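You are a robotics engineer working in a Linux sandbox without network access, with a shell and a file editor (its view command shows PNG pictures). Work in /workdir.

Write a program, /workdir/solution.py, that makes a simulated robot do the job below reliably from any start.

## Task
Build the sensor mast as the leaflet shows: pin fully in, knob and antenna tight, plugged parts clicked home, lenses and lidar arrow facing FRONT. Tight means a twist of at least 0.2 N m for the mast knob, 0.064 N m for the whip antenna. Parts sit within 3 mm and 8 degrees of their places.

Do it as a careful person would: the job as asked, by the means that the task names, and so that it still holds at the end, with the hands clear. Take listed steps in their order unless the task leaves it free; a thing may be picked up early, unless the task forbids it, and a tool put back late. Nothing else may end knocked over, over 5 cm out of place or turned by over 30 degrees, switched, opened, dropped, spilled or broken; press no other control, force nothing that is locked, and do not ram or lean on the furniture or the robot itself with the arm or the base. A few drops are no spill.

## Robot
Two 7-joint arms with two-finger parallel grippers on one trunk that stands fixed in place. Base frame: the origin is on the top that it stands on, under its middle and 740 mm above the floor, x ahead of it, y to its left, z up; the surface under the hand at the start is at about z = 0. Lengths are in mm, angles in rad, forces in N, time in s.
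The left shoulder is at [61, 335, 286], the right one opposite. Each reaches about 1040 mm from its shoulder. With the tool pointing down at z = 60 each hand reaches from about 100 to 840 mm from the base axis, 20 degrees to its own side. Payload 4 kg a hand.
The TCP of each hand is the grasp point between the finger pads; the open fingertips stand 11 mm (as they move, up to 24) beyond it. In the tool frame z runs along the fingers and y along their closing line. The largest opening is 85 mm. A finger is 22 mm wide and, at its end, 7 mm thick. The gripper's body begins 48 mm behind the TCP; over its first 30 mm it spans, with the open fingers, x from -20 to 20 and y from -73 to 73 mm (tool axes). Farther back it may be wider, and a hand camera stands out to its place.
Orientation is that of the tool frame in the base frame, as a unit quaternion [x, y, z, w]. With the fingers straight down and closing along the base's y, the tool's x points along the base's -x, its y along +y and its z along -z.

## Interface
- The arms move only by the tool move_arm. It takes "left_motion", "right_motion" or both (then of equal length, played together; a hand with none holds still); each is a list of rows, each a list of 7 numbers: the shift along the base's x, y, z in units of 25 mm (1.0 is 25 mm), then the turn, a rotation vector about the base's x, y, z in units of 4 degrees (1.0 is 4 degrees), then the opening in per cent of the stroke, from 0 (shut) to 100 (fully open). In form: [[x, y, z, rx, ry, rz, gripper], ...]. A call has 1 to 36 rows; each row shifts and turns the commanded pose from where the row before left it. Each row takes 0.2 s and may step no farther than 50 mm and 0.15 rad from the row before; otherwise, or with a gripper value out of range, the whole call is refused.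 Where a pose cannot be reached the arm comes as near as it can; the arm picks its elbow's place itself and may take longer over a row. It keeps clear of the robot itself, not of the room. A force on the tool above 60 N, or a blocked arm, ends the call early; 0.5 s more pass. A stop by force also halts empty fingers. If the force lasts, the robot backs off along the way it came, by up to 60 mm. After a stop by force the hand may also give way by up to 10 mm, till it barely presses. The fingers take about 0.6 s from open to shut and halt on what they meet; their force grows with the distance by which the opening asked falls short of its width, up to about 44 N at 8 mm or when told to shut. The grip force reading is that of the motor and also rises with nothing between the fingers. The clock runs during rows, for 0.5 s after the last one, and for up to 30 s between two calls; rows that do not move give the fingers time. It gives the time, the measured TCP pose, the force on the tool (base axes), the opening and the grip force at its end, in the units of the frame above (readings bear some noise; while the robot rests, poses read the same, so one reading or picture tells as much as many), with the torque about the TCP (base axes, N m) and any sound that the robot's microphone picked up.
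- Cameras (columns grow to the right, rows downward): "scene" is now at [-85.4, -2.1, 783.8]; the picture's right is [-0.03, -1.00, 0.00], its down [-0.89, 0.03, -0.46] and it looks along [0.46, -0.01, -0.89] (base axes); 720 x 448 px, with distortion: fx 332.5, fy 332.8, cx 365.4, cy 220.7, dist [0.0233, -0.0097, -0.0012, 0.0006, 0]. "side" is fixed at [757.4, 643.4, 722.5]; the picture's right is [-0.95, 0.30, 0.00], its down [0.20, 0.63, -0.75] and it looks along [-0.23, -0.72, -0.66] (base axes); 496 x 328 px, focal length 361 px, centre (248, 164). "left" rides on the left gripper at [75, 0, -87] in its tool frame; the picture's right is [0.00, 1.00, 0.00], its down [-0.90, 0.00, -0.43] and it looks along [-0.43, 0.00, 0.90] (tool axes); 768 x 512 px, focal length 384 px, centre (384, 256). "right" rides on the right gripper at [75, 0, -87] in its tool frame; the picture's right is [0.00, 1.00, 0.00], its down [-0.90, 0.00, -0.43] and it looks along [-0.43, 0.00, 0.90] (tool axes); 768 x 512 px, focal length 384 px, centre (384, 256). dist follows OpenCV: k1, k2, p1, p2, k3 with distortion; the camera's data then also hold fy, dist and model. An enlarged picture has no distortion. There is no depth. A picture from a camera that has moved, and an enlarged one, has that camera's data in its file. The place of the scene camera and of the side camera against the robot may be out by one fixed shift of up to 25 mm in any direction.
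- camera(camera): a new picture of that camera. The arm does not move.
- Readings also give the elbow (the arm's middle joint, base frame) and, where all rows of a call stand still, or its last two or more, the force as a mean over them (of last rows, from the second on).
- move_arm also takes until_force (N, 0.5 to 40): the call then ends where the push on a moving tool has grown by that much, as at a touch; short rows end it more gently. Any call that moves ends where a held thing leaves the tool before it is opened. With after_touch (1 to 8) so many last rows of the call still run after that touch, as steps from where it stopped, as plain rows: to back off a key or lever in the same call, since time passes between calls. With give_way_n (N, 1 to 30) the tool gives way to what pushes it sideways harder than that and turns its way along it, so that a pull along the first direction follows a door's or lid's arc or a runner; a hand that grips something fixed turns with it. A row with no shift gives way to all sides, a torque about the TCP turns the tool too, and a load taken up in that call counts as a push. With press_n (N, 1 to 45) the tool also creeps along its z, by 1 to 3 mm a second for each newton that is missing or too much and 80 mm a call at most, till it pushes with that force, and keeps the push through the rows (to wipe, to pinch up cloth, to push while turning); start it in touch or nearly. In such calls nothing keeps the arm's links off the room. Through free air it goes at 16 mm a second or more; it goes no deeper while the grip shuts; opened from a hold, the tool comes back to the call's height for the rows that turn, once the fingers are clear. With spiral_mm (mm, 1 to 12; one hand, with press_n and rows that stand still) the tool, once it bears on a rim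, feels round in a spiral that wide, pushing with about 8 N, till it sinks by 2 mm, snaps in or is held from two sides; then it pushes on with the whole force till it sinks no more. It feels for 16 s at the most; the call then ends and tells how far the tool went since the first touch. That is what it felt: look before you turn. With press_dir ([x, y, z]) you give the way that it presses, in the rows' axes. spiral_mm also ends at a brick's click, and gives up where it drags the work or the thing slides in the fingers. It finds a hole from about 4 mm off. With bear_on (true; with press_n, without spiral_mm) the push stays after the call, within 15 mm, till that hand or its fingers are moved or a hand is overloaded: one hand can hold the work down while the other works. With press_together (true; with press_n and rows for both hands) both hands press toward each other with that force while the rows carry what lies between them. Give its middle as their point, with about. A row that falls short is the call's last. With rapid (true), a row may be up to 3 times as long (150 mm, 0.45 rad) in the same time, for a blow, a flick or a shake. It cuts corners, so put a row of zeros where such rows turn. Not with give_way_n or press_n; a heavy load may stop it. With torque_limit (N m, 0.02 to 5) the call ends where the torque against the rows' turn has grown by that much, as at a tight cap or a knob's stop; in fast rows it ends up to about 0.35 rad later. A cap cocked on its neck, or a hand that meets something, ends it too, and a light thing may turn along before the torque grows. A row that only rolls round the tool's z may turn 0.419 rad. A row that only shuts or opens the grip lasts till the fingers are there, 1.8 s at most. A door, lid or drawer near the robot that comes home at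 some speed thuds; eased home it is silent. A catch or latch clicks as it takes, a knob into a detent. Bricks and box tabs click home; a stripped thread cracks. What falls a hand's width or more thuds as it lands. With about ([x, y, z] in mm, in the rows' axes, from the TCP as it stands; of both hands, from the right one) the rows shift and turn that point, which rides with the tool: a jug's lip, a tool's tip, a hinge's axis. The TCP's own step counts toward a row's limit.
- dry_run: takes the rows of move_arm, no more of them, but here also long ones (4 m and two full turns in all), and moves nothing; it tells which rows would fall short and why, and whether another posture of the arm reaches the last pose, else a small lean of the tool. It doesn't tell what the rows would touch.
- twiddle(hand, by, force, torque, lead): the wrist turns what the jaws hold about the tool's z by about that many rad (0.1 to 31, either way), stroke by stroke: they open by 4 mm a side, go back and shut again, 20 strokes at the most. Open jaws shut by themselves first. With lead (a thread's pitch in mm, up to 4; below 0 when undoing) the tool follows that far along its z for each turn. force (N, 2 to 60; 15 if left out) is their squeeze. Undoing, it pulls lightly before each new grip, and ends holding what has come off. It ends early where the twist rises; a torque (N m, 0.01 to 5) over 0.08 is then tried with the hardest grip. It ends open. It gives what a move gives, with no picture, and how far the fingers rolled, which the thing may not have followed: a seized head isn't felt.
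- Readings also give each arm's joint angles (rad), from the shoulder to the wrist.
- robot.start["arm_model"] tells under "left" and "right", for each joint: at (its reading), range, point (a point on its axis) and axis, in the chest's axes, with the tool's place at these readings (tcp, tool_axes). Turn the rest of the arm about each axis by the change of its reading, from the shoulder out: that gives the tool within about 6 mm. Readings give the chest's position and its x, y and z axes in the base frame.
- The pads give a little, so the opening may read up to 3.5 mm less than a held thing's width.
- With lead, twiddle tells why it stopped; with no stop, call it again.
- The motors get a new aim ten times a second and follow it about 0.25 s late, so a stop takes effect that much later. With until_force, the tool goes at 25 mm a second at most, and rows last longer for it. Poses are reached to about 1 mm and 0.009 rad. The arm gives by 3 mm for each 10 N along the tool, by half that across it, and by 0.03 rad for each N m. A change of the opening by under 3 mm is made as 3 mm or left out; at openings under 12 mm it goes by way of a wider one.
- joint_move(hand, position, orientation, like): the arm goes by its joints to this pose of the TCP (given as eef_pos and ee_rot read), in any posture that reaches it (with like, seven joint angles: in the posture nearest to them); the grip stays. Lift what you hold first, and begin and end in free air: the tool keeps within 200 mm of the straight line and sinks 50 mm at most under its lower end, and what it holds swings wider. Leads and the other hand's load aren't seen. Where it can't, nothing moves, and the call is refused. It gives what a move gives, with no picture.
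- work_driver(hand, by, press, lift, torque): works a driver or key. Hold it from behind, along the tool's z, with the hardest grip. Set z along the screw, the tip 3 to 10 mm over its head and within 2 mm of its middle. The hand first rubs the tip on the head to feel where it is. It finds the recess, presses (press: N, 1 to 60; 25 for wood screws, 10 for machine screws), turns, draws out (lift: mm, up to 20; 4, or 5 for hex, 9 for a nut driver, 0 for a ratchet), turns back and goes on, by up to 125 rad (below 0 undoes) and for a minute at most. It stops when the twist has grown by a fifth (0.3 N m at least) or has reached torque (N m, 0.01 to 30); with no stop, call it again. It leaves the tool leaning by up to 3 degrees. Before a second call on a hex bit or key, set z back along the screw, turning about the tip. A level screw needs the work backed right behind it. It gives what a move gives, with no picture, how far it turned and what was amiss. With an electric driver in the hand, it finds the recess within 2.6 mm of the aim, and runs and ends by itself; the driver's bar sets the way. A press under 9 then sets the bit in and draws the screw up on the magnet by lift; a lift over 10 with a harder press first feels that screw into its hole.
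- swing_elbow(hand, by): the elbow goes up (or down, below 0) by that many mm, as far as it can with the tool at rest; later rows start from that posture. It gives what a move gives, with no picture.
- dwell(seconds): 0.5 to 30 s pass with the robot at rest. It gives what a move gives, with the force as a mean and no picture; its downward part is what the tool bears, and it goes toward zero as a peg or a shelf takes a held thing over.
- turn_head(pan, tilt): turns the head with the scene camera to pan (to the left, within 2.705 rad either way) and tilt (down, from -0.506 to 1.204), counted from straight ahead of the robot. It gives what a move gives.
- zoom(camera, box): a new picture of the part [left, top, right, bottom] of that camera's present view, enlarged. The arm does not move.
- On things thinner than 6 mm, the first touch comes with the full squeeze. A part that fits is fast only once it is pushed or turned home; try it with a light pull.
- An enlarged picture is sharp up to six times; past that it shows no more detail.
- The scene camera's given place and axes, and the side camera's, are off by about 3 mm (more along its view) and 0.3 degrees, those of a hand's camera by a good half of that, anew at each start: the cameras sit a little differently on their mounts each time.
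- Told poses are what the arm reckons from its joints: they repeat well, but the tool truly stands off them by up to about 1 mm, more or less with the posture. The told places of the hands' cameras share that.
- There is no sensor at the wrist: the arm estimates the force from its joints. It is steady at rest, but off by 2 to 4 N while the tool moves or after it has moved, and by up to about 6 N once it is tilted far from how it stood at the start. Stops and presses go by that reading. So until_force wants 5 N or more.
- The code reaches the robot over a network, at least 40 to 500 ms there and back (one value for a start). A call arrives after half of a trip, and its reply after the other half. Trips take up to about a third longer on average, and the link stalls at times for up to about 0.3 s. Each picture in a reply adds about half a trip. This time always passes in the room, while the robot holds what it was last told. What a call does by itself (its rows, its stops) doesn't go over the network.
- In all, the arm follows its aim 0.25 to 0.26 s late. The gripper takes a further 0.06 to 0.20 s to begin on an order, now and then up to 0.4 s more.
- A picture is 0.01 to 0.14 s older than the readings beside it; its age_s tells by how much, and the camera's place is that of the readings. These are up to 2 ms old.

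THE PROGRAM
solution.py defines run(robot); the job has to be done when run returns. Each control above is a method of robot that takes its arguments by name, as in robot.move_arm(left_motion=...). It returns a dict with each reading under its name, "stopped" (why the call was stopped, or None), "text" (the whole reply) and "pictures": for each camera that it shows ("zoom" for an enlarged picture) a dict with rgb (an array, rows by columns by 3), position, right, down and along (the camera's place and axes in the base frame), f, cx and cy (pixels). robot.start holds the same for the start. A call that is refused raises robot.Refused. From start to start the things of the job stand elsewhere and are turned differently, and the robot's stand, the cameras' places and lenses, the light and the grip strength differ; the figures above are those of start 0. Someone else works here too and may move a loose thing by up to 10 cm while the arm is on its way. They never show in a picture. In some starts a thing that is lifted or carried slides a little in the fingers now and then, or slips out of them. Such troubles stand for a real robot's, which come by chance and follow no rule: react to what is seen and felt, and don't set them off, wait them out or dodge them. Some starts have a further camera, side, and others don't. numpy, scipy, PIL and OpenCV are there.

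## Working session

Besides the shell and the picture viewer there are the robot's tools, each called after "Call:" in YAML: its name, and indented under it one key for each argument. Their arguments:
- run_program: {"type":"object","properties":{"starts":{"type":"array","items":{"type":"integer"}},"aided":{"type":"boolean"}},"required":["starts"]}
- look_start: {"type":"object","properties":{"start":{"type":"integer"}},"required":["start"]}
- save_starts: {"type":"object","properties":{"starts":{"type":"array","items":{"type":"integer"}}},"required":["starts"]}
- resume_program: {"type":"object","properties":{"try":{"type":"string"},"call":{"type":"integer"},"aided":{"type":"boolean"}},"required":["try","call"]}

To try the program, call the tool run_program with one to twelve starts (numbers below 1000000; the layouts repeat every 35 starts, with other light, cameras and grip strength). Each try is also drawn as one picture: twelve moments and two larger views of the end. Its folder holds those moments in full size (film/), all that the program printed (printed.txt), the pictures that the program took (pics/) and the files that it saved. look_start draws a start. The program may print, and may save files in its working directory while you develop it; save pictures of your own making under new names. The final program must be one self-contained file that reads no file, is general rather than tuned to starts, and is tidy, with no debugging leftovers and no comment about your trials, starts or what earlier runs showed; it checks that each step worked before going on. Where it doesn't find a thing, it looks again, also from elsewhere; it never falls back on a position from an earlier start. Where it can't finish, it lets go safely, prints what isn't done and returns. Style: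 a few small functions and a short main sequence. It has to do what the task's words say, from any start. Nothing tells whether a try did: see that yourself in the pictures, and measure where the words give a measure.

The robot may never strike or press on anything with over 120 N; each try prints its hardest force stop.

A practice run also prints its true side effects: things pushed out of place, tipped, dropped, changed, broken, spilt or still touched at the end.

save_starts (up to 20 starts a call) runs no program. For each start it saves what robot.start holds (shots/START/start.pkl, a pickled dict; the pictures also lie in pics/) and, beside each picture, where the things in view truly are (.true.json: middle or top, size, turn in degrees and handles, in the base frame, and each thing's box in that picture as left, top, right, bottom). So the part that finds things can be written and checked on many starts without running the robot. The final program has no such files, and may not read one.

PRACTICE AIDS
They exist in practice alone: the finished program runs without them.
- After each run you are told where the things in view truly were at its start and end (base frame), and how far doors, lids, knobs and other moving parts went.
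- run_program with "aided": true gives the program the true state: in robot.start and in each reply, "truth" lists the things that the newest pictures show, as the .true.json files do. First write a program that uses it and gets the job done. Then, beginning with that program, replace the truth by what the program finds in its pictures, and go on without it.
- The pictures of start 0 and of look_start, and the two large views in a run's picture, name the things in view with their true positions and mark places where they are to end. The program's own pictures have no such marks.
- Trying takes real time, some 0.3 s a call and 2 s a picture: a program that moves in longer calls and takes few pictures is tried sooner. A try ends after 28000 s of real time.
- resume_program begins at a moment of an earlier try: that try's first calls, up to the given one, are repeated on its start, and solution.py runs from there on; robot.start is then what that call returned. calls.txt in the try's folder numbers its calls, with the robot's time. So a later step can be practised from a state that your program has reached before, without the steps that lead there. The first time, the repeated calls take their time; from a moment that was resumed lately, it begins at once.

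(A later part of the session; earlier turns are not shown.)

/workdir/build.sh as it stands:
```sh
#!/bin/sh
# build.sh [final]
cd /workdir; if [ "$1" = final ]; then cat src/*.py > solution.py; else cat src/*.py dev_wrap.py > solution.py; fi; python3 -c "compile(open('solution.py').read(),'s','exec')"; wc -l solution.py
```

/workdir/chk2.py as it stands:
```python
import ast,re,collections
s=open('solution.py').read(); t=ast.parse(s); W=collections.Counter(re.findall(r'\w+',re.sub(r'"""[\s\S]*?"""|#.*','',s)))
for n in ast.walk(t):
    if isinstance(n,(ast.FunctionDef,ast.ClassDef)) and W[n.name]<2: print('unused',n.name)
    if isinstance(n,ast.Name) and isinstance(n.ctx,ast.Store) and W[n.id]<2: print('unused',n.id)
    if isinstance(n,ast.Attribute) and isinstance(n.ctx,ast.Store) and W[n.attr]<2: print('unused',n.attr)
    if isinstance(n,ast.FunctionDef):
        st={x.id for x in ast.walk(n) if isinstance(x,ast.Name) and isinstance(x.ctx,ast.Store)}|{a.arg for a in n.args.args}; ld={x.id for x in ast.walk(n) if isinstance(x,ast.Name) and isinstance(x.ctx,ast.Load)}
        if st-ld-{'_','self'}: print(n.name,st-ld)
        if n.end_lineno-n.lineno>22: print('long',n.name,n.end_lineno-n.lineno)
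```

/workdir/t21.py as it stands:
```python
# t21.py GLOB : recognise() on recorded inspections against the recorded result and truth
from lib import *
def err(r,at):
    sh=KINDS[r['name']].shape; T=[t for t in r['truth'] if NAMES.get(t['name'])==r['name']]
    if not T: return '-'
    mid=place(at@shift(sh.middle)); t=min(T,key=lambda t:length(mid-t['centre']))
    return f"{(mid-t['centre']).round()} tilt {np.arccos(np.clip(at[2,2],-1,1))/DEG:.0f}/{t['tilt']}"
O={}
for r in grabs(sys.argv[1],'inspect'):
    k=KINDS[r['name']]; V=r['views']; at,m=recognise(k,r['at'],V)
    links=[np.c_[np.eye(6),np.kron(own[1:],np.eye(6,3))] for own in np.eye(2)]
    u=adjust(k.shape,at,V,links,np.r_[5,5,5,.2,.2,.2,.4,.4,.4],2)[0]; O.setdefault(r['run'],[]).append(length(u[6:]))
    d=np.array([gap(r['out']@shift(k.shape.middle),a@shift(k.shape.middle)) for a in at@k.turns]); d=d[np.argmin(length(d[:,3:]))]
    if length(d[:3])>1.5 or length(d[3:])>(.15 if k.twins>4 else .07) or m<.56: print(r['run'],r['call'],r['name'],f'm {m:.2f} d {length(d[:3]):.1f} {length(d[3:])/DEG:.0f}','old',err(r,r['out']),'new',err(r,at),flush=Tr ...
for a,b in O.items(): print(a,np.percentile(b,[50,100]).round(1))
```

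```bash
cd /workdir && cat src/g_hand.py src/h_bench.py
```

```text
# ------------------------------------------------------------------ the robot's hands

PRESS_DEPTH = 0.7  # mm for each N by which a press leaves the commanded pose beyond the tool


class Trouble(Exception):
    """A step did not go as planned."""


class NoWay(Trouble):
    """An arm has no free way to its goal."""


class Refusal(Trouble):
    """The robot refused a call."""


def clearance(obstacles, points, within=30, table=True):
    """How far points (any array of them) lie from the table and the obstacles."""
    flat = points.reshape(-1, 3)
    out, low, high = np.minimum(flat[:, 2] + (0 if table else np.inf), within), flat.min(0), flat.max(0)
    for shape, at in obstacles:
        middle = carry(at, shape.middle[None])
        if length(middle - np.clip(middle, low, high))[0] < shape.radius + within:
            out = np.minimum(out, shape.distance(carry(inverse(at), flat), within))
    return out.reshape(points.shape[:-1])


@lru_cache(64)
def gripper_points(opening):
    """Points on the gripper, and the extra room that each of them wants."""
    y, z = opening / 2, tip(opening)
    lines = [(3, (0, 6.5), [0]), (8, (0, 6.5), [0.3]), (10.7, (0, 6.5), range(3, 35, 5)), (8, [13.5], range(8, 35, 6))]
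    ends = [(a * x, b * (y + out), z - back) for x, outs, backs in lines
            for a, b, out, back in itertools.product((-1, 1), (-1, 1), outs, backs)]
    points = np.vstack([ends, fingers(opening).corners[-64:], fingers(opening).skin[::2], PALM.skin[::2],
                        PALM.corners[::2]])
    return points, np.clip((z - 20 - points[:, 2]) / 8, 0, 8)


class Hand:
    """One arm with its gripper and camera."""

    def __init__(self, robot, name, readings):
        self.robot, self.name, self.readings = robot, name, readings
        chest = pose(np.transpose(readings["chest axes"]), readings["chest position"])
        self.chain = Chain(readings["arm_model"][name], chest)
        self.shoulder = self.chain.points[1]
        self.mount, self.cast = MOUNT, np.zeros(3)  # of its camera
        aside = over(380, np.sign(self.shoulder[1]) * 570, 430) @ turn(Z, np.arange(0, 360, 30)) @ turn(Y, 180)
        rests = self.chain.postures(aside)[0]
        self.rest = rests[np.argmin(self.chain.strain(rests) + 0.2 * np.abs(rests[:, [2, 4, 6]]).sum(1))]
        self.aim, self.opening = self.tool, FULL_OPENING  # as they were last commanded
        self.load = None  # the part that it holds
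        self.held = None  # that part's pose in the tool
        self.clicked = False  # whether a click was heard since it set out for its present part

    def read(self, what):
        return np.array(self.readings[f"{self.name}_{what}"], float)

    @property
    def tool(self):
        return pose(Rotation.from_quat(self.read("ee_rot")).as_matrix(), self.read("eef_pos"))

    @property
    def angles(self):
        return self.read("joint angles")

    @property
    def width(self):
        return float(self.read("grip_width"))

    @property
    def parked(self):
        return np.abs(self.angles - self.rest).max() < 0.15

    @property
    def load_at(self):
        return self.tool @ self.held

    def body(self, angles=None):
        """The arm and gripper as obstacles."""
        tool, joints, _ = (a[0] for a in self.chain.forward(np.array([self.angles if angles is None else angles])))
        ball = 58 * unit(np.array([way for way in itertools.product((-1, 0, 1), repeat=3) if any(way)], float))
        links = [(WHITE, ConvexHull(np.vstack([joints[a] + ball, joints[b] + ball])))
                 for a, b in ((1, 3), (3, 5), (5, 6))]
        return [(Shape(links, spacing=150), np.eye(4)), (PALM, tool), (fingers(round(self.width)), tool)]

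    def arm_room(self, obstacles, angles):
        joints = self.chain.forward(angles)[1]
        spine = np.concatenate([np.linspace(joints[:, a], joints[:, b], count, axis=1)
                                for a, b, count in ((2, 3, 5), (3, 5, 8), (5, 6, 5))], axis=1)
        return (clearance(obstacles, spine, 90) - np.r_[[56] * 14, 50, 44, 40, 40]).min(1)

    def room(self, obstacles, angles):
        """How near the arm, its gripper and its load come to anything in each posture."""
        points, extra = gripper_points(round(self.width))
        if self.load:
            skin = carry(self.held, self.load.kind.shape.rough.skin)
            points, extra = np.vstack([points, skin]), np.r_[extra, np.zeros(len(skin))]
        hand_room = (clearance(obstacles, carry(self.chain.forward(angles)[0], points)) - extra).min(1)
        return np.minimum(hand_room, self.arm_room(obstacles, angles))

    def room_after(self, obstacles, steps):
        """The room after each of some shifts of the tool; none where it is out of reach."""
        angles, reached = self.chain.solve(shift(steps) @ self.tool, np.tile(self.angles, (len(steps), 1)))
        return reached * self.room(obstacles, angles)

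    def call(self, control, **arguments):
        try:
            reply, width = getattr(self.robot, control)(**arguments), self.width
        except self.robot.Refused as refusal:
            raise Refusal(str(refusal)) from None
        self.readings.update(reply)
        self.clicked |= any(sound in (reply.get("heard") or "") for sound in ("snap", "click"))
        if "press_n" in arguments:
            self.aim = shift(PRESS_DEPTH * arguments["press_n"] * np.array(arguments["press_dir"])) @ self.tool
        elif reply["stopped"]:
            self.aim = self.tool
        if self.load and self.width < 3:
            self.load.at, self.load = None, None
            raise Trouble("it slipped out of the fingers")
        slid = abs(self.width - width) > 3 or "left the tool" in (reply["stopped"] or "")
        if self.load and slid and not self.clicked:
            raise Trouble("it slid in the fingers")
        return reply

    def glide(self, step, stride=25, rest=0, **options):
        """Shifts (and turns) the tool straight by `step`, `stride` mm a row, then stands for `rest` rows."""
        step = np.r_[step, 0, 0, 0][:6]
        count = min(36 - rest, int(np.ceil(max(length(step[:3]) / stride, length(step[3:]) / 0.12, 1))))
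        percent = float(np.clip(100 * self.opening / FULL_OPENING, 0, 100))
        row = (step / count / np.repeat([25, 4 * DEG], 3)).tolist()
        rows = [row + [percent]] * count + [[0] * 6 + [percent]] * rest
        self.aim = nudge(self.aim, step)
        return self.call("move_arm", **{f"{self.name}_motion": rows}, **options)

    def glide_to(self, tool, stride=25, **options):
        reply = self.glide(gap(self.aim, tool), stride, **options)
        if not options and length(gap(self.tool, tool)[:3]) > 5:
            raise NoWay(f"the {self.name} arm falls short of its aim")
        return reply

    def withdraw(self, step, stride):
        """Shifts the tool out of touch by `step`, counted from where it truly is."""
        if length(gap(self.aim, self.tool)[:3]) > 3:
            self.glide(gap(self.aim, self.tool)[:3], 45)
        self.glide(step, stride)
        self.aim = self.tool

    def grip(self, opening):
        self.opening = opening
        self.glide(np.zeros(3))

    def twiddle(self, by, **options):
        reply = self.call("twiddle", hand=self.name, by=by, **options)
        self.aim, self.opening = self.tool, self.width if by > 0 else 0
        return reply

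    def swing(self, angles):
        """Goes to a posture by the joints; a refused move is made in halves, a short one as a glide."""
        tool, before = self.chain.forward(angles[None])[0][0], self.aim
        try:
            self.aim = tool
            reply = self.call("joint_move", hand=self.name, position=place(tool).tolist(), like=angles.tolist(),
                              orientation=Rotation.from_matrix(tool[:3, :3]).as_quat().tolist())
        except Refusal:
            self.aim = before
            if np.abs(angles - self.angles).max() > 0.4 and length(gap(before, tool) / np.repeat([40, 0.2], 3)) > 1:
                self.swing((self.angles + angles) / 2)
                return self.swing(angles)
            reply = self.glide_to(tool)
        if reply["stopped"]:
            raise Trouble(reply["stopped"])

    def look(self, screens=(), point=None, size=None):
        """A view from the hand's camera: all of it, or `size` mm around a point."""
        if point is None:
            picture = self.robot.camera(camera=self.name)["pictures"][self.name]
        else:
            whole = self.robot.start["pictures"][self.name]
            frame = np.array(whole["rgb"].shape[1::-1], float)
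            *across, depth = place(inverse(self.tool @ self.mount) @ shift(point))
            half = frame / 2 * np.clip(size * whole["f"] / depth / frame[1], 1 / 6, 0.98)
            middle = np.array(across) * whole["f"] / depth + [whole["cx"], whole["cy"]]
            middle = np.clip(middle, half + 1, frame - half - 1)
            box = np.r_[middle - half, middle + half].tolist()
            picture = self.robot.zoom(camera=self.name, box=box)["pictures"]["zoom"]
        axes = Rotation.from_matrix(np.transpose([picture[axis] for axis in ("right", "down", "along")])).as_matrix()
        tool = pose(axes @ MOUNT[:3, :3].T, self.read("eef_pos"))
        return View(picture, tool @ self.mount, [(fingers(round(self.width)), tool), *screens], self)

    def calibrate(self):
        """Finds the camera's colour cast and, from how it sees the open pads, where it truly sits."""
        pictures = (self.robot.start["pictures"], self.robot.camera(camera=self.name)["pictures"])
        shape, views = Shape(pads(self.width)), [View(some[self.name], MOUNT) for some in pictures]
        fits = [fit(shape, guess, views, 1.5, (3, 3, 3, 1e-4, 1e-4, 1e-4))
                for guess in shift(2.5 * np.vstack([0 * X, np.eye(3), -np.eye(3)]))]
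        self.mount = inverse(max(fits, key=lambda found: found[1].mean())[0]) @ MOUNT
        self.cast = colour_cast(views)


def dense(postures):
    return np.vstack([np.linspace(a, b, int(np.abs((b - a) * [3, 3, 2, 2, 1, 1, 0.5]).max() / 0.07) + 2)
                      for a, b in zip(postures, postures[1:])])


def ways(hand, goal):
    """Lists of postures that lead to the goal, the lowest and straightest first."""
    start = hand.angles
    here, there = place(hand.chain.forward(np.array([start, goal]))[0])
    if not hand.load:
        yield np.array([start, goal])
    legs = int(max(length(there - here) / 260, np.abs(goal - start)[:6].max())) + 1
    swerves = [0 * X, *turn(Z, np.arange(0, 360, 45))[:, :3, 0] * 60]
    for swerve, lift, ends in itertools.product(swerves, (0, 40, 90, 160, 260), ((), (0,), (1,), (0, 1))):
        share = np.sort(np.r_[np.arange(1, legs + (legs == 1 and lift > 0)) / max(legs, 2), ends])[:, None]
        middle = start + share * (goal - start)
        if len(share):
            tools = hand.chain.forward(middle)[0]
            tools[:, :3, 3] = here + share * (there - here) + swerve
            tools[:, 2, 3] = max(here[2], there[2]) + lift
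            middle = np.clip(hand.chain.solve(tools, middle)[0], hand.chain.low + 0.1, hand.chain.high - 0.1)
        yield np.vstack([start, middle, goal])


def way_to_rest(hand, angles, free):
    """Postures that lead out of a tight place to the arm's rest, found by short random steps."""
    dice, tree = np.random.default_rng(0), [angles[None]]
    for _ in range(300):
        way = tree[dice.integers(len(tree) * 2 // 3, len(tree))]
        step = dice.normal([8, 0, 25, 0, 0, 0], [30, 30, 20, 0.15, 0.15, 0.3]) * dice.uniform(0.3, 1.3)
        onward, reached = hand.chain.solve(nudge(hand.chain.forward(way[-1:])[0], step), way[-1:])
        if reached[0] and free([way[-1], onward[0]]):
            tree.append(np.vstack([way, onward]))
            if free([onward[0], hand.rest]):
                return np.vstack([tree[-1], np.linspace(onward[0], hand.rest, 5)[1:]])
    raise NoWay(f"no free way for the {hand.name} arm")


def route(hand, goal, obstacles):
    """Postures that lead to the goal; only near its ends may the way be as tight as they are."""
    ends = np.array([hand.angles, goal])
    places, rooms = place(hand.chain.forward(ends)[0]), hand.room(obstacles, ends)

    def free(way):
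        postures = dense(way)
        away = length(place(hand.chain.forward(postures)[0])[:, None] - places)
        wanted = (rooms - 2 + away / 20 + np.clip(-rooms, 0, away / 5)).min(1)
        return np.all(hand.room(obstacles, postures) > np.minimum(wanted, 14))

    for way in filter(free, ways(hand, goal)):
        return way
    way = [*way_to_rest(hand, hand.angles, free), *way_to_rest(hand, goal, free)[-2::-1]]
    for first, posture in enumerate(way):
        del way[first + 1:next((n for n in range(len(way) - 1, first, -1) if free([posture, way[n]])), 0)]
    return way


def travel(hand, goal, obstacles):
    """Goes to a posture, in legs so short that the robot does not choose a path of its own for them."""
    for here, there in itertools.pairwise(route(hand, goal, obstacles)):
        for angles in np.linspace(here, there, int(np.abs(there - here)[:6].max()) + 2)[1:]:
            if np.abs(angles - hand.angles).max() > 0.015:
                hand.swing(angles)


def viewpoints(hand, point, distance, sights, obstacles):
    """Free postures, the handiest first, from which the camera sees the point along one of the sights."""
    if not len(sights):
        return
    ray = [20 / distance - 0.42, 0, 0.91]  # in the tool; it passes clear of the fingertips
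    upright = [Rotation.align_vectors([sight], [ray])[0].as_matrix() for sight in sights]
    spins = np.array([turn(sight, np.arange(0, 360, 30))[:, :3, :3] @ base for sight, base in zip(sights, upright)])
    tools = pose(spins, point - distance * sights[:, None] - spins @ place(hand.mount)).reshape(-1, 4, 4)
    angles, _ = hand.chain.postures(tools)
    if len(angles):
        angles = angles[np.argsort(hand.chain.strain(angles) + 0.7 * np.abs(angles - hand.angles).max(1))]
        for batch in np.array_split(angles, len(angles) // 40 + 1):
            yield from batch[hand.room(obstacles, batch) > 20]


def open_sights(point, sights, obstacles):
    """The lines of sight to a point that nothing stands in."""
    return sights[clearance(obstacles, point - sights[:, None] * np.arange(70, 300, 15)[:, None]).min(1) > 18]


def cone(*tilts):
    """Lines of sight that lean from straight down by the given angles, all round."""
    return np.array([(turn(Z, heading) @ turn(Y, tilt))[:3, :3] @ -Z
                     for tilt in tilts for heading in range(0, 360, 45 if tilt else 360)])


# ------------------------------------------------------------------ what lies where

@dataclass(eq=False)
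class Part:
    kind: Kind
    at: np.ndarray = None  # None while its place is not known
    host: object = None  # the part to which it is fitted
    home: bool = False  # whether it is fully in its seat

    @property
    def middle(self):
        return place(self.at @ shift(self.kind.shape.middle))


class Bench:
    """The two hands, and all that they have seen of the table."""

    UNSEEN = [(Shape([prism(MAT, 0, 280, 1500, 1500)], spacing=900), np.eye(4))]

    def __init__(self, robot):
        readings = dict(robot.start)
        self.hands = [Hand(robot, name, readings) for name in ("right", "left")]
        self.parts = [Part(kind) for kind in KINDS.values() for name, _, _ in STEPS if name == kind.name]
        self.foot = Part(Kind("foot", FOOT, (GREY,), 60, 1, [], ()))
        self.kit = self.leaflet = None
        self.doubted = {name: [] for name in KINDS}  # places where a close look found no such part
        self.shunned = []  # tool poses of moves that went wrong

    def loose(self, name=None):
        return [part for part in self.parts if not part.host and name in (None, part.kind.name)]

    def part(self, name):
        return next(part for part in (self.foot, *self.parts) if part.kind.name == name)

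    def move(self, part, at):
        """Notes a part's new pose; what is fitted to it goes along."""
        change, part.at = at @ inverse(part.at), at
        for other in self.parts:
            if other.host is part:
                self.move(other, change @ other.at)

    def things(self, but=None):
        loads = [hand.load for hand in self.hands]
        things = [(part.kind.shape, part.at) for part in (self.foot, *self.parts) if part not in (but, *loads)]
        return [(shape, at) for shape, at in [(TRUNK, np.eye(4)), (LEAFLET, self.leaflet), *things] if at is not None]

    def other(self, hand):
        return self.hands[hand is self.hands[0]]

    def obstacles(self, but=None):
        return self.things(but) + [(shape, self.kit) for shape in (BOARD, RESTS) if self.kit is not None]

    def nearest_hands(self, point):
        return sorted(self.hands, key=lambda hand: abs(length((point - hand.shoulder)[:2]) - 430) + 90 * hand.parked)

    def go(self, hand, goal, more=()):
        """Takes a hand to a posture, with the other one out of its way."""
        other = self.other(hand)
        for mover, to in [(other, other.rest)] * (not other.parked) + [(hand, goal)]:
            clear_of = [thing for thing in more if mover.room([thing], mover.angles[None]) > 0]
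            travel(mover, to, self.obstacles() + self.other(mover).body() + clear_of)

    def face(self, hands, point, distance, choices, more=()):
        """Turns a camera on the point, along a sight of the first choice that serves, and gives its hand."""
        for hand, sights in itertools.product(hands, choices):
            obstacles = self.obstacles() + self.other(hand).body(self.other(hand).rest) + list(more)
            for goal in itertools.islice(viewpoints(hand, point, distance, sights, obstacles), 4):
                with contextlib.suppress(NoWay):
                    self.go(hand, goal, more)
                    return hand
        raise NoWay("no hand can look there")

    def overviews(self, points):
        """Views from high up of those points that a hand can face."""
        views = []
        for point in sorted(points, key=lambda point: self.nearest_hands(point)[0].parked):
            with contextlib.suppress(NoWay):
                hand = self.face(self.nearest_hands(point), point, 530, [cone(0, 15)], self.UNSEEN)
                views.append(hand.look([(TRUNK, np.eye(4)), *self.other(hand).body()]))
        return views


SURVEYS = [np.array([[330, -20, 0], [110, 60, 0], [-110, 60, 0], [-330, -20, 0.0]]),
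           grid([400, 0, -400], [-120, 140]).reshape(-1, 3)]


def level(at):
    return over(*place(at)[:2]) @ turn(Z, np.arctan2(at[1, 0], at[0, 0]) / DEG)


def find_kit(bench):
    """Finds the foot with its FRONT, and the board; gives the views that it took."""
    views = []
    for places in (grid([480], [-230, 230]), grid([300, 650], [-330, 0, 330])):
        views += bench.overviews(places.reshape(-1, 3))
        rough = find_standing(FOOT_ON_BOARD, views, 30)[0] @ turn(Z, [0, 90, 180, 270])
        foot, match = best_fit(FOOT, rough, views, reach=4, doubt=ON_TABLE)
        if match > CLEAR_MATCH:
            bench.foot.at = level(foot)
            bench.kit = level(fit(BOARD, level(foot), views, 4, ON_TABLE)[0])
            return views
    raise Trouble("the mast foot is not to be seen")


def find_leaflet(bench, views):
    """Notes where the leaflet stands, and tells whether it is clearly seen."""
    for view in views:
        view.reset([(BOARD, bench.kit)] + [(part.kind.shape, part.at) for part in bench.parts if part.host])
    known = [] if bench.leaflet is None else [bench.leaflet]
    at, match = best_fit(LEAFLET, [*known, *find_standing(LEAFLET, views, 60)[:6]], views, reach=8, doubt=ON_TABLE)
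    if match > CLEAR_MATCH or not known:
        bench.leaflet = at
    return match > CLEAR_MATCH


def follow_kit(bench, views):
    """Follows the board and the foot if they have been pushed."""
    for view in views:
        view.reset([(LEAFLET, bench.leaflet)])
    bench.kit = level(find_again(BOARD, bench.kit, views, 8))
    top = bench.foot if bench.loose("deck") else bench.part("deck")
    bench.move(bench.foot, find_again(top.kind.shape, top.at, views, 4) @ inverse(top.at) @ bench.foot.at)


def take_stock(bench, views, thorough):
    """Finds roughly where each loose part lies; if thorough, also on the foot and on the deck."""
    known = [(LABEL, bench.kit), (LEAFLET_SHADE, bench.leaflet), (TRUNK_SHADE, np.eye(4))]
    for part in bench.loose():
        part.at = None
    for open_tops in ((), (FOOT, DECK, LEAFLET_SHADE))[:1 + thorough]:
        for view in views:
            view.reset([(shape, at) for shape, at in known + bench.things() if shape not in open_tops])
        for part in [part for name in KINDS for part in bench.loose(name)]:
            if part.at is None:
                part.at = locate(part.kind, views, bench.kit, bench.doubted[part.kind.name], bool(open_tops))
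                for view in views if part.at is not None else ():
                    view.blank(part.kind.shape, part.at)


def survey(bench, thorough=False):
    """Looks the table over anew, and from further places while a part is missing."""
    views = []
    for places in SURVEYS:
        views += bench.overviews(carry(bench.kit, places))
        leaflet_seen = find_leaflet(bench, views)
        follow_kit(bench, views)
        take_stock(bench, views, places is SURVEYS[-1])
        if leaflet_seen and not thorough and all(part.at is not None for part in bench.parts):
            break
    return views


def close_views(bench, part, toward=-Z):
    """Two enlarged views of a part: one about along `toward`, and one from as far from that as can be had."""
    point, size, screens = part.middle, 2 * part.kind.shape.radius + 55, bench.things(part)
    sights = open_sights(point, cone(27, 36), screens)
    distance = 200 + size / 2.5
    hand = bench.face(bench.nearest_hands(point), point, distance, [sights[sights @ toward > 0.3], sights, cone(0, 14)])
    first = hand.look(screens, point, size)
    sights = np.vstack([sights, cone(0, 14)])
    apart = np.arccos(np.minimum(sights @ unit(point - place(first.camera)), 1)) / DEG
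    hand = bench.face([hand, bench.other(hand)], point, distance, [sights[apart > some] for some in (48, 25)])
    return [first, hand.look(screens, point, size)]


def aim_cameras(bench, views):
    """Finds how each camera is turned on its mount, from near and far views of the level foot."""
    foot, links = bench.foot.at, []
    for view, own in zip(views, np.eye(len(views))):
        tool = view.camera @ inverse(view.hand.mount)
        swing = -np.vstack([np.cross(tool[:3, :3].T, place(foot) - place(tool)).T, tool[:3, :3]])
        links.append(np.c_[np.eye(6), np.kron([view.hand is hand for hand in bench.hands], swing),
                           np.kron(own, np.eye(6))])
    doubt = np.r_[5, 5, 0.3, 1e-5, 1e-5, 0.02, [2e-3] * 6, ([0.2] * 3 + [4e-4] * 3) * len(views)]
    unknowns = adjust(FOOT, foot, views, links, doubt, 3)[0]
    bench.foot.at = nudge(foot, unknowns[:6])
    for hand, spin in zip(bench.hands, unknowns[6:12].reshape(2, 3)):
        hand.mount = pose(Rotation.from_rotvec(spin).as_matrix()) @ hand.mount


def inspect(bench, part):
    """Finds the exact pose of a loose part; where it is not as last seen, the table is searched again."""
    doubted = bench.doubted[part.kind.name]
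    for search_round, toward in enumerate((-Z, X, Y, -Y)):
        if search_round:
            survey(bench, thorough=search_round > 1)
        if part.at is None:
            doubted.clear()
            continue
        views = close_views(bench, part, toward)
        at, match = recognise(part.kind, part.at, views)
        if match > GOOD_MATCH and all(view.frames(carry(at, part.kind.shape.skin)).mean() > 0.6 for view in views):
            part.at = at
            return
        doubted.append(place(part.at))
    raise Trouble("it is not to be found")
```

```bash
cd /workdir && (OMP_NUM_THREADS=1 timeout 560 python t21.py '02[67]_*' 2>&1 | tail -30)
```

```text
027_start78 445 lamp m 0.16 d 27.5 2 old [ 376. -180.  -81.] tilt 72/91 new [ 398. -197.  -82.] tilt 71/91
027_start78 475 lamp m 0.22 d 7.3 111 old [ 368. -144.  -89.] tilt 80/91 new [ 361. -141.  -86.] tilt 27/91
026_start75 [0.5 1.2]
027_start78 [0.6 1.2]
027_start87 [0.4 1.4]
```

```bash
cd /workdir && cp -r src src_029 && ./build.sh final && python chk2.py; awk 'length>120' solution.py | wc -l; grep -n "open(\|pickle\|truth" solution.py
```

```text
1823 solution.py
long edge_pull 25
0
```

Call:
run_program:
  starts: [110,111,112,113,114,115,116,117,118,119,120,121]

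```text
start 110: the program ran to its end; ended at 1458 s after 567 calls; force stops 0; side effects: none; picture: runs/029_start110/film.png
truly, at the start (base frame, mm): square mast middle [658.0, -28.0, 66.0], turned 135.0 degrees; lock pin middle [474.0, 149.0, 28.0], turned 135.0 degrees; sensor deck middle [605.0, -227.0, 30.0], turned 135.0 degrees; mast lidar middle [284.0, 63.0, 38.0], turned 65.0 degrees; mast knob middle [590.0, -77.0, 23.0], turned -84.0 degrees; whip antenna middle [293.0, 209.0, 47.0], turned 135.0 degrees; mast camera middle [738.0, -163.0, 32.0], turned 14.0 degrees; mast camera middle [321.0, 249.0, 32.0], turned 84.0 degrees; head lamp middle [849.0, -215.0, 11.0], turned -13.0 degrees; head lamp middle [435.0, 219.0, 22.0], turned -33.0 degrees; position receiver middle [131.0, 168.0, 14.0], turned -21.0 degrees; status beacon middle [352.0, 200.0, 22.0], turned -126.0 degrees; mast leaflet middle [322.0, -246.0, 133.0], turned 133.0 degrees; mast foot middle [491.0, -4.0, 36.0], turned 135.0 degrees; mast kit board middle [495.0, 0.0, 15.0], turned 135.0 degrees
truly, at the end (base frame, mm): square mast middle [491.0, -4.0, 81.0], turned 134.0 degrees; lock pin middle [497.0, 2.0, 42.0], turned 135.0 degrees; sensor deck middle [481.0, -13.0, 111.0], turned 133.0 degrees; mast lidar middle [457.0, -36.0, 131.0], turned 133.0 degrees; mast knob middle [491.0, -4.0, 138.0], turned -102.0 degrees; whip antenna middle [391.0, 23.0, 153.0], turned 107.0 degrees; mast camera middle [572.0, -40.0, 127.0], turned 133.0 degrees; mast camera middle [459.0, 79.0, 127.0], turned 135.0 degrees; head lamp middle [542.0, -11.0, 124.0], turned 133.0 degrees; head lamp middle [487.0, 47.0, 124.0], turned 135.0 degrees; position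 receiver middle [512.0, -86.0, 119.0], turned -47.0 degrees; status beacon middle [434.0, 14.0, 130.0], turned 142.0 degrees
pin: it does not sit in the fingers as it should
beacon: it no longer lies where it was
The sensor mast is built.

start 111: the program ran to its end; ended at 1617 s after 526 calls; force stops 0; side effects: none; picture: runs/029_start111/film.png
truly, at the start (base frame, mm): square mast middle [635.0, 295.0, 66.0], turned 180.0 degrees; lock pin middle [380.0, 291.0, 28.0], turned 180.0 degrees; sensor deck middle [738.0, 117.0, 30.0], turned -180.0 degrees; mast lidar middle [367.0, 131.0, 36.0], turned 155.0 degrees; mast knob middle [650.0, 246.0, 23.0], turned -15.0 degrees; whip antenna middle [210.0, 205.0, 47.0], turned -180.0 degrees; mast camera middle [779.0, 265.0, 32.0], turned -170.0 degrees; mast camera middle [273.0, 199.0, 32.0], turned 177.0 degrees; head lamp middle [747.0, 328.0, 22.0], turned 84.0 degrees; head lamp middle [173.0, 56.0, 22.0], turned -21.0 degrees; position receiver middle [294.0, 261.0, 24.0], turned -21.0 degrees; status beacon middle [107.0, 154.0, 11.0], turned -175.0 degrees; mast leaflet middle [421.0, -89.0, 133.0], turned -178.0 degrees; mast foot middle [500.0, 195.0, 36.0], turned 180.0 degrees; mast kit board middle [500.0, 200.0, 15.0], turned 180.0 degrees
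truly, at the end (base frame, mm): square mast middle [501.0, 194.0, 81.0], turned -180.0 degrees; lock pin middle [500.0, 202.0, 42.0], turned 180.0 degrees; sensor deck middle [500.0, 180.0, 111.0], turned 179.0 degrees; mast lidar middle [500.0, 147.0, 131.0], turned 179.0 degrees; mast knob middle [501.0, 194.0, 138.0], turned -27.0 degrees; whip antenna middle [412.0, 141.0, 153.0], turned 150.0 degrees; mast camera middle [583.0, 227.0, 127.0], turned 180.0 degrees; mast camera middle [419.0, 229.0, 127.0], turned 179.0 degrees; head lamp middle [461.0, 226.0, 124.0], turned 179.0 degrees; head lamp middle [541.0, 226.0, 124.0], turned -180.0 degrees; position receiver middle [574.0, 152.0, 119.0], turned -90.0 degrees; status beacon middle [448.0, 165.0, 130.0], turned 58.0 degrees
beacon: no free way for the left arm
The sensor mast is built.

start 112: the program ran to its end; ended at 1105 s after 430 calls; force stops 0; side effects: none; picture: runs/029_start112/film.png
truly, at the start (base frame, mm): square mast middle [645.0, -285.0, 66.0], turned 90.0 degrees; lock pin middle [641.0, -30.0, 28.0], turned 90.0 degrees; sensor deck middle [467.0, -388.0, 30.0], turned 90.0 degrees; mast lidar middle [465.0, 25.0, 38.0], turned 90.0 degrees; mast knob middle [580.0, -285.0, 23.0], turned 90.0 degrees; whip antenna middle [555.0, 140.0, 47.0], turned 90.0 degrees; mast camera middle [662.0, -425.0, 32.0], turned 162.0 degrees; mast camera middle [642.0, 253.0, 18.0], turned -161.0 degrees; head lamp middle [666.0, -523.0, 15.0], turned -103.0 degrees; head lamp middle [569.0, 195.0, 22.0], turned 15.0 degrees; position receiver middle [499.0, 161.0, 24.0], turned 14.0 degrees; status beacon middle [719.0, 183.0, 18.0], turned -35.0 degrees; mast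 foot middle [545.0, -150.0, 36.0], turned 90.0 degrees; mast kit board middle [550.0, -150.0, 15.0], turned 90.0 degrees; mast leaflet middle [254.0, -252.0, 133.0], turned 97.0 degrees; duster middle [406.0, -639.0, 17.0], its own corners [[378.0, -672.0, 1.0], [343.0, -549.0, 4.0], [372.0, -549.0, 1.0], [511.0, -683.0, 2.0]], 33% lying open
truly, at the end (base frame, mm): square mast middle [545.0, -150.0, 81.0], turned 90.0 degrees; lock pin middle [553.0, -150.0, 42.0], turned 89.0 degrees; sensor deck middle [531.0, -149.0, 111.0], turned 90.0 degrees; mast lidar middle [498.0, -149.0, 131.0], turned 90.0 degrees; mast knob middle [545.0, -150.0, 138.0], turned 82.0 degrees; whip antenna middle [491.0, -61.0, 153.0], turned 61.0 degrees; mast camera middle [578.0, -231.0, 127.0], turned 90.0 degrees; mast camera middle [579.0, -68.0, 127.0], turned 89.0 degrees; head lamp middle [577.0, -109.0, 124.0], turned 90.0 degrees; head lamp middle [576.0, -190.0, 124.0], turned 89.0 degrees; position receiver middle [503.0, -223.0, 119.0], turned -90.0 degrees; status beacon middle [515.0, -97.0, 130.0], turned -3.0 degrees; duster middle [406.0, -639.0, 17.0], its own corners [[378.0, -672.0, 1.0], [343.0, -549.0, 4.0], [372.0, -549.0, 1.0], [511.0, -683.0, 2.0]], 33% lying open
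The sensor mast is built.

start 113: the program ran to its end; ended at 1277 s after 490 calls; force stops 0; side effects: none; picture: runs/029_start113/film.png
truly, at the start (base frame, mm): square mast middle [635.0, 295.0, 66.0], turned -180.0 degrees; lock pin middle [380.0, 291.0, 28.0], turned -180.0 degrees; sensor deck middle [738.0, 117.0, 30.0], turned -180.0 degrees; mast lidar middle [325.0, 115.0, 38.0], turned -180.0 degrees; mast knob middle [635.0, 230.0, 23.0], turned -180.0 degrees; whip antenna middle [210.0, 205.0, 47.0], turned -180.0 degrees; mast camera middle [754.0, 354.0, 32.0], turned 65.0 degrees; mast camera middle [107.0, 153.0, 21.0], turned 135.0 degrees; head lamp middle [860.0, 389.0, 18.0], turned 75.0 degrees; head lamp middle [334.0, 376.0, 15.0], turned 76.0 degrees; position receiver middle [201.0, 77.0, 24.0], turned -5.0 degrees; status beacon middle [168.0, 193.0, 22.0], turned 141.0 degrees; mast leaflet middle [427.0, -92.0, 133.0], turned 177.0 degrees; mast foot middle [500.0, 195.0, 36.0], turned -180.0 degrees; mast kit board middle [500.0, 200.0, 15.0], turned -180.0 degrees
truly, at the end (base frame, mm): square mast middle [500.0, 195.0, 81.0], turned -180.0 degrees; lock pin middle [500.0, 203.0, 42.0], turned -180.0 degrees; sensor deck middle [500.0, 181.0, 111.0], turned -180.0 degrees; mast lidar middle [500.0, 148.0, 131.0], turned -179.0 degrees; mast knob middle [500.0, 195.0, 138.0], turned 150.0 degrees; whip antenna middle [412.0, 141.0, 153.0], turned 152.0 degrees; mast camera middle [418.0, 228.0, 127.0], turned 180.0 degrees; mast camera middle [582.0, 228.0, 127.0], turned 180.0 degrees; head lamp middle [540.0, 226.0, 124.0], turned 178.0 degrees; head lamp middle [460.0, 226.0, 124.0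], turned -180.0 degrees; position receiver middle [574.0, 153.0, 119.0], turned 0.0 degrees; status beacon middle [448.0, 165.0, 130.0], turned 115.0 degrees
The sensor mast is built.

start 114: the program ran to its end; ended at 1445 s after 503 calls; force stops 0; side effects: none; picture: runs/029_start114/film.png
truly, at the start (base frame, mm): square mast middle [658.0, -28.0, 66.0], turned 135.0 degrees; lock pin middle [474.0, 149.0, 28.0], turned 135.0 degrees; sensor deck middle [605.0, -215.0, 30.0], turned 135.0 degrees; mast lidar middle [318.0, 56.0, 38.0], turned 135.0 degrees; mast knob middle [602.0, -60.0, 23.0], turned -158.0 degrees; whip antenna middle [293.0, 209.0, 47.0], turned 135.0 degrees; mast camera middle [857.0, -193.0, 21.0], turned 123.0 degrees; mast camera middle [298.0, 357.0, 21.0], turned -78.0 degrees; head lamp middle [781.0, -63.0, 22.0], turned 21.0 degrees; head lamp middle [410.0, 135.0, 22.0], turned -42.0 degrees; position receiver middle [173.0, 156.0, 24.0], turned -94.0 degrees; status beacon middle [350.0, 166.0, 22.0], turned -136.0 degrees; mast leaflet middle [274.0, -221.0, 133.0], turned 147.0 degrees; mast foot middle [491.0, -4.0, 36.0], turned 135.0 degrees; mast kit board middle [495.0, 0.0, 15.0], turned 135.0 degrees
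truly, at the end (base frame, mm): square mast middle [491.0, -4.0, 81.0], turned 135.0 degrees; lock pin middle [497.0, 2.0, 42.0], turned 133.0 degrees; sensor deck middle [481.0, -14.0, 111.0], turned 135.0 degrees; mast lidar middle [458.0, -37.0, 131.0], turned 135.0 degrees; mast knob middle [491.0, -4.0, 138.0], turned -175.0 degrees; whip antenna middle [391.0, 21.0, 153.0], turned 124.0 degrees; mast camera middle [457.0, 78.0, 127.0], turned 135.0 degrees; mast camera middle [573.0, -38.0, 127.0], turned 135.0 degrees; head lamp middle [542.0, -10.0, 124.0], turned 134.0 degrees; head lamp middle [485.0, 47.0, 124.0], turned 135.0 degrees; position receiver middle [514.0, -86.0, 119.0], turned -136.0 degrees; status beacon middle [433.0, 12.0, 130.0], turned 53.0 degrees
camera: it no longer lies where it was
The sensor mast is built.

start 115: the program ran to its end; ended at 1418 s after 485 calls; force stops 0; side effects: none; picture: runs/029_start115/film.png
truly, at the start (base frame, mm): square mast middle [635.0, 295.0, 66.0], turned -180.0 degrees; lock pin middle [380.0, 290.0, 28.0], turned -180.0 degrees; sensor deck middle [784.0, 156.0, 29.0], turned -80.0 degrees; mast lidar middle [366.0, 129.0, 35.0], turned 103.0 degrees; mast knob middle [644.0, 244.0, 23.0], turned -167.0 degrees; whip antenna middle [210.0, 205.0, 47.0], turned -180.0 degrees; mast camera middle [895.0, 339.0, 15.0], turned 70.0 degrees; mast camera middle [297.0, 330.0, 32.0], turned 32.0 degrees; head lamp middle [785.0, 316.0, 22.0], turned -103.0 degrees; head lamp middle [229.0, 253.0, 22.0], turned 75.0 degrees; position receiver middle [114.0, 152.0, 13.0], turned 100.0 degrees; status beacon middle [151.0, 265.0, 22.0], turned 123.0 degrees; mast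 leaflet middle [558.0, -112.0, 133.0], turned 180.0 degrees; mast foot middle [500.0, 195.0, 36.0], turned -180.0 degrees; mast kit board middle [500.0, 200.0, 15.0], turned -180.0 degrees
truly, at the end (base frame, mm): square mast middle [500.0, 194.0, 81.0], turned 180.0 degrees; lock pin middle [500.0, 203.0, 42.0], turned -180.0 degrees; sensor deck middle [500.0, 181.0, 111.0], turned 180.0 degrees; mast lidar middle [499.0, 147.0, 131.0], turned -180.0 degrees; mast knob middle [500.0, 194.0, 138.0], turned 166.0 degrees; whip antenna middle [412.0, 141.0, 153.0], turned 139.0 degrees; mast camera middle [418.0, 229.0, 127.0], turned 180.0 degrees; mast camera middle [582.0, 227.0, 127.0], turned 179.0 degrees; head lamp middle [540.0, 226.0, 124.0], turned 179.0 degrees; head lamp middle [460.0, 226.0, 124.0], turned -180.0 degrees; position receiver middle [574.0, 152.0, 119.0], turned 89.0 degrees; status beacon middle [448.0, 165.0, 130.0], turned 100.0 degrees
The sensor mast is built.

start 116: the program ran to its end; ended at 1271 s after 491 calls; force stops 0; side effects: none; picture: runs/029_start116/film.png
truly, at the start (base frame, mm): square mast middle [695.0, -335.0, 66.0], turned 90.0 degrees; lock pin middle [691.0, -80.0, 28.0], turned 90.0 degrees; sensor deck middle [517.0, -438.0, 30.0], turned 90.0 degrees; mast lidar middle [515.0, -25.0, 38.0], turned 90.0 degrees; mast knob middle [640.0, -323.0, 23.0], turned -103.0 degrees; whip antenna middle [605.0, 90.0, 47.0], turned 90.0 degrees; mast camera middle [718.0, -591.0, 21.0], turned -25.0 degrees; mast camera middle [745.0, -10.0, 32.0], turned -49.0 degrees; head lamp middle [639.0, -542.0, 22.0], turned 56.0 degrees; head lamp middle [558.0, 169.0, 19.0], turned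 80.0 degrees; position receiver middle [463.0, 183.0, 14.0], turned -154.0 degrees; status beacon middle [506.0, 61.0, 22.0], turned -8.0 degrees; mast leaflet middle [287.0, -214.0, 133.0], turned 88.0 degrees; mast foot middle [595.0, -200.0, 36.0], turned 90.0 degrees; mast kit board middle [600.0, -200.0, 15.0], turned 90.0 degrees
truly, at the end (base frame, mm): square mast middle [595.0, -200.0, 81.0], turned 90.0 degrees; lock pin middle [603.0, -200.0, 42.0], turned 88.0 degrees; sensor deck middle [581.0, -200.0, 111.0], turned 90.0 degrees; mast lidar middle [548.0, -200.0, 131.0], turned 90.0 degrees; mast knob middle [595.0, -200.0, 138.0], turned -129.0 degrees; whip antenna middle [541.0, -112.0, 153.0], turned 95.0 degrees; mast camera middle [629.0, -118.0, 127.0], turned 90.0 degrees; mast camera middle [629.0, -282.0, 127.0], turned 90.0 degrees; head lamp middle [627.0, -240.0, 124.0], turned 90.0 degrees; head lamp middle [627.0, -160.0, 124.0], turned 91.0 degrees; position receiver middle [553.0, -274.0, 119.0], turned 180.0 degrees; status beacon middle [565.0, -148.0, 130.0], turned -147.0 degrees; duster middle [456.0, -689.0, 17.0], its own corners [[428.0, -722.0, 1.0], [393.0, -599.0, 4.0], [422.0, -599.0, 1.0], [561.0, -733.0, 2.0]], 33% lying open
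deck: it no longer lies where it was
The sensor mast is built.

start 117: the program ran to its end; ended at 1424 s after 543 calls; force stops 0; side effects: none; picture: runs/029_start117/film.png
truly, at the start (base frame, mm): square mast middle [645.0, -285.0, 66.0], turned 90.0 degrees; lock pin middle [641.0, -30.0, 28.0], turned 90.0 degrees; sensor deck middle [467.0, -388.0, 30.0], turned 90.0 degrees; mast lidar middle [465.0, 25.0, 38.0], turned 90.0 degrees; mast knob middle [592.0, -294.0, 23.0], turned -72.0 degrees; whip antenna middle [555.0, 140.0, 47.0], turned 90.0 degrees; mast camera middle [694.0, -431.0, 32.0], turned 10.0 degrees; mast camera middle [621.0, 247.0, 21.0], turned -147.0 degrees; head lamp middle [635.0, -540.0, 11.0], turned 80.0 degrees; head lamp middle [536.0, 86.0, 22.0], turned 175.0 degrees; position receiver middle [482.0, 223.0, 14.0], turned -140.0 degrees; status beacon middle [591.0, 118.0, 22.0], turned -160.0 degrees; mast leaflet middle [268.0, -213.0, 133.0], turned 90.0 degrees; duster middle [406.0, -639.0, 17.0], its own corners [[378.0, -672.0, 1.0], [343.0, -549.0, 4.0], [372.0, -549.0, 1.0], [511.0, -683.0, 2.0]], 33% lying open; mast foot middle [545.0, -150.0, 36.0], turned 90.0 degrees; mast kit board middle [550.0, -150.0, 15.0], turned 90.0 degrees
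truly, at the end (base frame, mm): square mast middle [545.0, -150.0, 81.0], turned 89.0 degrees; lock pin middle [553.0, -150.0, 42.0], turned 90.0 degrees; sensor deck middle [531.0, -149.0, 111.0], turned 89.0 degrees; mast lidar middle [497.0, -148.0, 131.0], turned 89.0 degrees; mast knob middle [545.0, -150.0, 138.0], turned -85.0 degrees; whip antenna middle [493.0, -60.0, 153.0], turned 47.0 degrees; mast camera middle [577.0, -232.0, 127.0], turned 88.0 degrees; mast camera middle [580.0, -68.0, 127.0], turned 87.0 degrees; head lamp middle [577.0, -110.0, 124.0], turned 89.0 degrees; head lamp middle [575.0, -190.0, 124.0], turned 89.0 degrees; position receiver middle [501.0, -223.0, 119.0], turned 179.0 degrees; status beacon middle [516.0, -97.0, 130.0], turned 26.0 degrees; duster middle [406.0, -639.0, 17.0], its own corners [[378.0, -672.0, 1.0], [343.0, -549.0, 4.0], [372.0, -549.0, 1.0], [511.0, -683.0, 2.0]], 33% lying open
pin: it does not sit in the fingers as it should
pin: the fingers met something on their way to it
pin: the fingers met something on their way to it
camera: it slipped out of the fingers
The sensor mast is built.

start 118: the program ran to its end; ended at 1253 s after 489 calls; force stops 0; side effects: none; picture: runs/029_start118/film.png
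truly, at the start (base frame, mm): square mast middle [695.0, -335.0, 66.0], turned 90.0 degrees; lock pin middle [691.0, -80.0, 28.0], turned 90.0 degrees; sensor deck middle [517.0, -438.0, 30.0], turned 90.0 degrees; mast lidar middle [527.0, -44.0, 38.0], turned 175.0 degrees; mast knob middle [644.0, -350.0, 23.0], turned -139.0 degrees; whip antenna middle [605.0, 90.0, 47.0], turned 90.0 degrees; mast camera middle [642.0, -427.0, 32.0], turned 101.0 degrees; mast camera middle [745.0, 60.0, 32.0], turned 52.0 degrees; head lamp middle [732.0, -549.0, 22.0], turned 120.0 degrees; head lamp middle [602.0, 26.0, 22.0], turned 60.0 degrees; position receiver middle [728.0, 155.0, 24.0], turned -149.0 degrees; status beacon middle [538.0, 153.0, 22.0], turned -17.0 degrees; mast leaflet middle [288.0, -244.0, 133.0], turned 91.0 degrees; duster middle [456.0, -689.0, 17.0], its own corners [[428.0, -722.0, 1.0], [393.0, -599.0, 4.0], [422.0, -599.0, 1.0], [561.0, -733.0, 2.0]], 33% lying open; mast foot middle [595.0, -200.0, 36.0], turned 90.0 degrees; mast kit board middle [600.0, -200.0, 15.0], turned 90.0 degrees
truly, at the end (base frame, mm): square mast middle [595.0, -200.0, 81.0], turned 90.0 degrees; lock pin middle [603.0, -200.0, 42.0], turned 89.0 degrees; sensor deck middle [581.0, -200.0, 111.0], turned 90.0 degrees; mast lidar middle [548.0, -200.0, 131.0], turned 90.0 degrees; mast knob middle [595.0, -200.0, 138.0], turned -130.0 degrees; whip antenna middle [541.0, -112.0, 153.0], turned 105.0 degrees; mast camera middle [628.0, -282.0, 127.0], turned 90.0 degrees; mast camera middle [628.0, -118.0, 127.0], turned 90.0 degrees; head lamp middle [626.0, -240.0, 124.0], turned 90.0 degrees; head lamp middle [626.0, -160.0, 124.0], turned 90.0 degrees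; position receiver middle [553.0, -274.0, 119.0], turned 179.0 degrees; status beacon middle [565.0, -148.0, 130.0], turned 75.0 degrees; duster middle [456.0, -689.0, 17.0], its own corners [[428.0, -722.0, 1.0], [393.0, -599.0, 4.0], [422.0, -599.0, 1.0], [561.0, -733.0, 2.0]], 33% lying open
last push on the pin: it does not go fully home
last push on the pin: it does not go fully home
last push on the pin: it does not go fully home
Not finished: gave up on the last push on the pin. Still loose: []

start 119: the program ran to its end; ended at 1337 s after 478 calls; force stops 0; side effects: none; picture: runs/029_start119/film.png
truly, at the start (base frame, mm): square mast middle [587.0, -28.0, 66.0], turned 135.0 degrees; lock pin middle [403.0, 149.0, 28.0], turned 135.0 degrees; sensor deck middle [534.0, -227.0, 30.0], turned 135.0 degrees; mast lidar middle [280.0, 46.0, 35.0], turned -106.0 degrees; mast knob middle [531.0, -84.0, 23.0], turned 86.0 degrees; whip antenna middle [223.0, 209.0, 47.0], turned 135.0 degrees; mast camera middle [756.0, -116.0, 32.0], turned 35.0 degrees; mast camera middle [105.0, 114.0, 32.0], turned -98.0 degrees; head lamp middle [671.0, -241.0, 22.0], turned 44.0 degrees; head lamp middle [347.0, 121.0, 22.0], turned -123.0 degrees; position receiver middle [156.0, 194.0, 24.0], turned 10.0 degrees; status beacon middle [318.0, 256.0, 22.0], turned -70.0 degrees; mast leaflet middle [271.0, -247.0, 133.0], turned 137.0 degrees; mast foot middle [421.0, -4.0, 36.0], turned 135.0 degrees; mast kit board middle [424.0, 0.0, 15.0], turned 135.0 degrees
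truly, at the end (base frame, mm): square mast middle [421.0, -4.0, 81.0], turned 136.0 degrees; lock pin middle [426.0, 2.0, 42.0], turned 135.0 degrees; sensor deck middle [411.0, -14.0, 111.0], turned 136.0 degrees; mast lidar middle [388.0, -38.0, 131.0], turned 136.0 degrees; mast knob middle [421.0, -4.0, 138.0], turned 66.0 degrees; whip antenna middle [320.0, 19.0, 153.0], turned 122.0 degrees; mast camera middle [386.0, 78.0, 127.0], turned 135.0 degrees; mast camera middle [503.0, -37.0, 127.0], turned 136.0 degrees; head lamp middle [472.0, -9.0, 124.0], turned 134.0 degrees; head lamp middle [414.0, 47.0, 124.0], turned 136.0 degrees; position receiver middle [444.0, -85.0, 119.0], turned 46.0 degrees; status beacon middle [363.0, 11.0, 130.0], turned 44.0 degrees
The sensor mast is built.

start 120: the program ran to its end; ended at 1320 s after 496 calls; force stops 0; side effects: none; picture: runs/029_start120/film.png
truly, at the start (base frame, mm): square mast middle [635.0, 295.0, 66.0], turned -180.0 degrees; lock pin middle [380.0, 291.0, 28.0], turned 180.0 degrees; sensor deck middle [738.0, 117.0, 30.0], turned -180.0 degrees; mast lidar middle [325.0, 115.0, 38.0], turned -180.0 degrees; mast knob middle [621.0, 223.0, 23.0], turned -137.0 degrees; whip antenna middle [210.0, 205.0, 47.0], turned -180.0 degrees; mast camera middle [770.0, 251.0, 31.0], turned 146.0 degrees; mast camera middle [161.0, 323.0, 32.0], turned 83.0 degrees; head lamp middle [735.0, 223.0, 22.0], turned -148.0 degrees; head lamp middle [212.0, 318.0, 22.0], turned 177.0 degrees; position receiver middle [153.0, 148.0, 24.0], turned 124.0 degrees; status beacon middle [247.0, 85.0, 22.0], turned -43.0 degrees; mast leaflet middle [482.0, -87.0, 133.0], turned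 178.0 degrees; mast foot middle [500.0, 195.0, 36.0], turned -180.0 degrees; mast kit board middle [500.0, 200.0, 15.0], turned -180.0 degrees
truly, at the end (base frame, mm): square mast middle [501.0, 195.0, 81.0], turned -180.0 degrees; lock pin middle [500.0, 203.0, 42.0], turned -180.0 degrees; sensor deck middle [501.0, 181.0, 111.0], turned 180.0 degrees; mast lidar middle [501.0, 147.0, 131.0], turned 180.0 degrees; mast knob middle [501.0, 194.0, 138.0], turned -101.0 degrees; whip antenna middle [413.0, 141.0, 153.0], turned 145.0 degrees; mast camera middle [583.0, 228.0, 127.0], turned 180.0 degrees; mast camera middle [419.0, 229.0, 127.0], turned 179.0 degrees; head lamp middle [461.0, 226.0, 124.0], turned -180.0 degrees; head lamp middle [541.0, 226.0, 124.0], turned 180.0 degrees; position receiver middle [575.0, 152.0, 119.0], turned 89.0 degrees; status beacon middle [449.0, 165.0, 130.0], turned 118.0 degrees
The sensor mast is built.

start 121: the program ran to its end; ended at 1363 s after 517 calls; force stops 0; side effects: none; picture: runs/029_start121/film.png
truly, at the start (base frame, mm): square mast middle [635.0, 295.0, 66.0], turned -180.0 degrees; lock pin middle [380.0, 291.0, 28.0], turned 180.0 degrees; sensor deck middle [738.0, 117.0, 30.0], turned -180.0 degrees; mast lidar middle [325.0, 115.0, 38.0], turned 180.0 degrees; mast knob middle [635.0, 230.0, 23.0], turned -180.0 degrees; whip antenna middle [210.0, 205.0, 47.0], turned -180.0 degrees; mast camera middle [897.0, 277.0, 21.0], turned 16.0 degrees; mast camera middle [147.0, 257.0, 32.0], turned 144.0 degrees; head lamp middle [808.0, 260.0, 22.0], turned 68.0 degrees; head lamp middle [206.0, 144.0, 22.0], turned 140.0 degrees; position receiver middle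 [186.0, 75.0, 24.0], turned -3.0 degrees; status beacon middle [142.0, 172.0, 22.0], turned -66.0 degrees; mast leaflet middle [563.0, -102.0, 133.0], turned 175.0 degrees; mast foot middle [500.0, 195.0, 36.0], turned 180.0 degrees; mast kit board middle [500.0, 200.0, 15.0], turned 180.0 degrees
truly, at the end (base frame, mm): square mast middle [500.0, 195.0, 81.0], turned 180.0 degrees; lock pin middle [500.0, 203.0, 42.0], turned 179.0 degrees; sensor deck middle [500.0, 180.0, 111.0], turned 180.0 degrees; mast lidar middle [500.0, 147.0, 131.0], turned 180.0 degrees; mast knob middle [500.0, 195.0, 138.0], turned 168.0 degrees; whip antenna middle [412.0, 141.0, 153.0], turned 169.0 degrees; mast camera middle [582.0, 227.0, 127.0], turned 180.0 degrees; mast camera middle [418.0, 229.0, 127.0], turned 180.0 degrees; head lamp middle [460.0, 226.0, 124.0], turned -180.0 degrees; head lamp middle [540.0, 226.0, 124.0], turned 180.0 degrees; position receiver middle [574.0, 152.0, 119.0], turned -1.0 degrees; status beacon middle [448.0, 165.0, 130.0], turned 112.0 degrees
The sensor mast is built.
```

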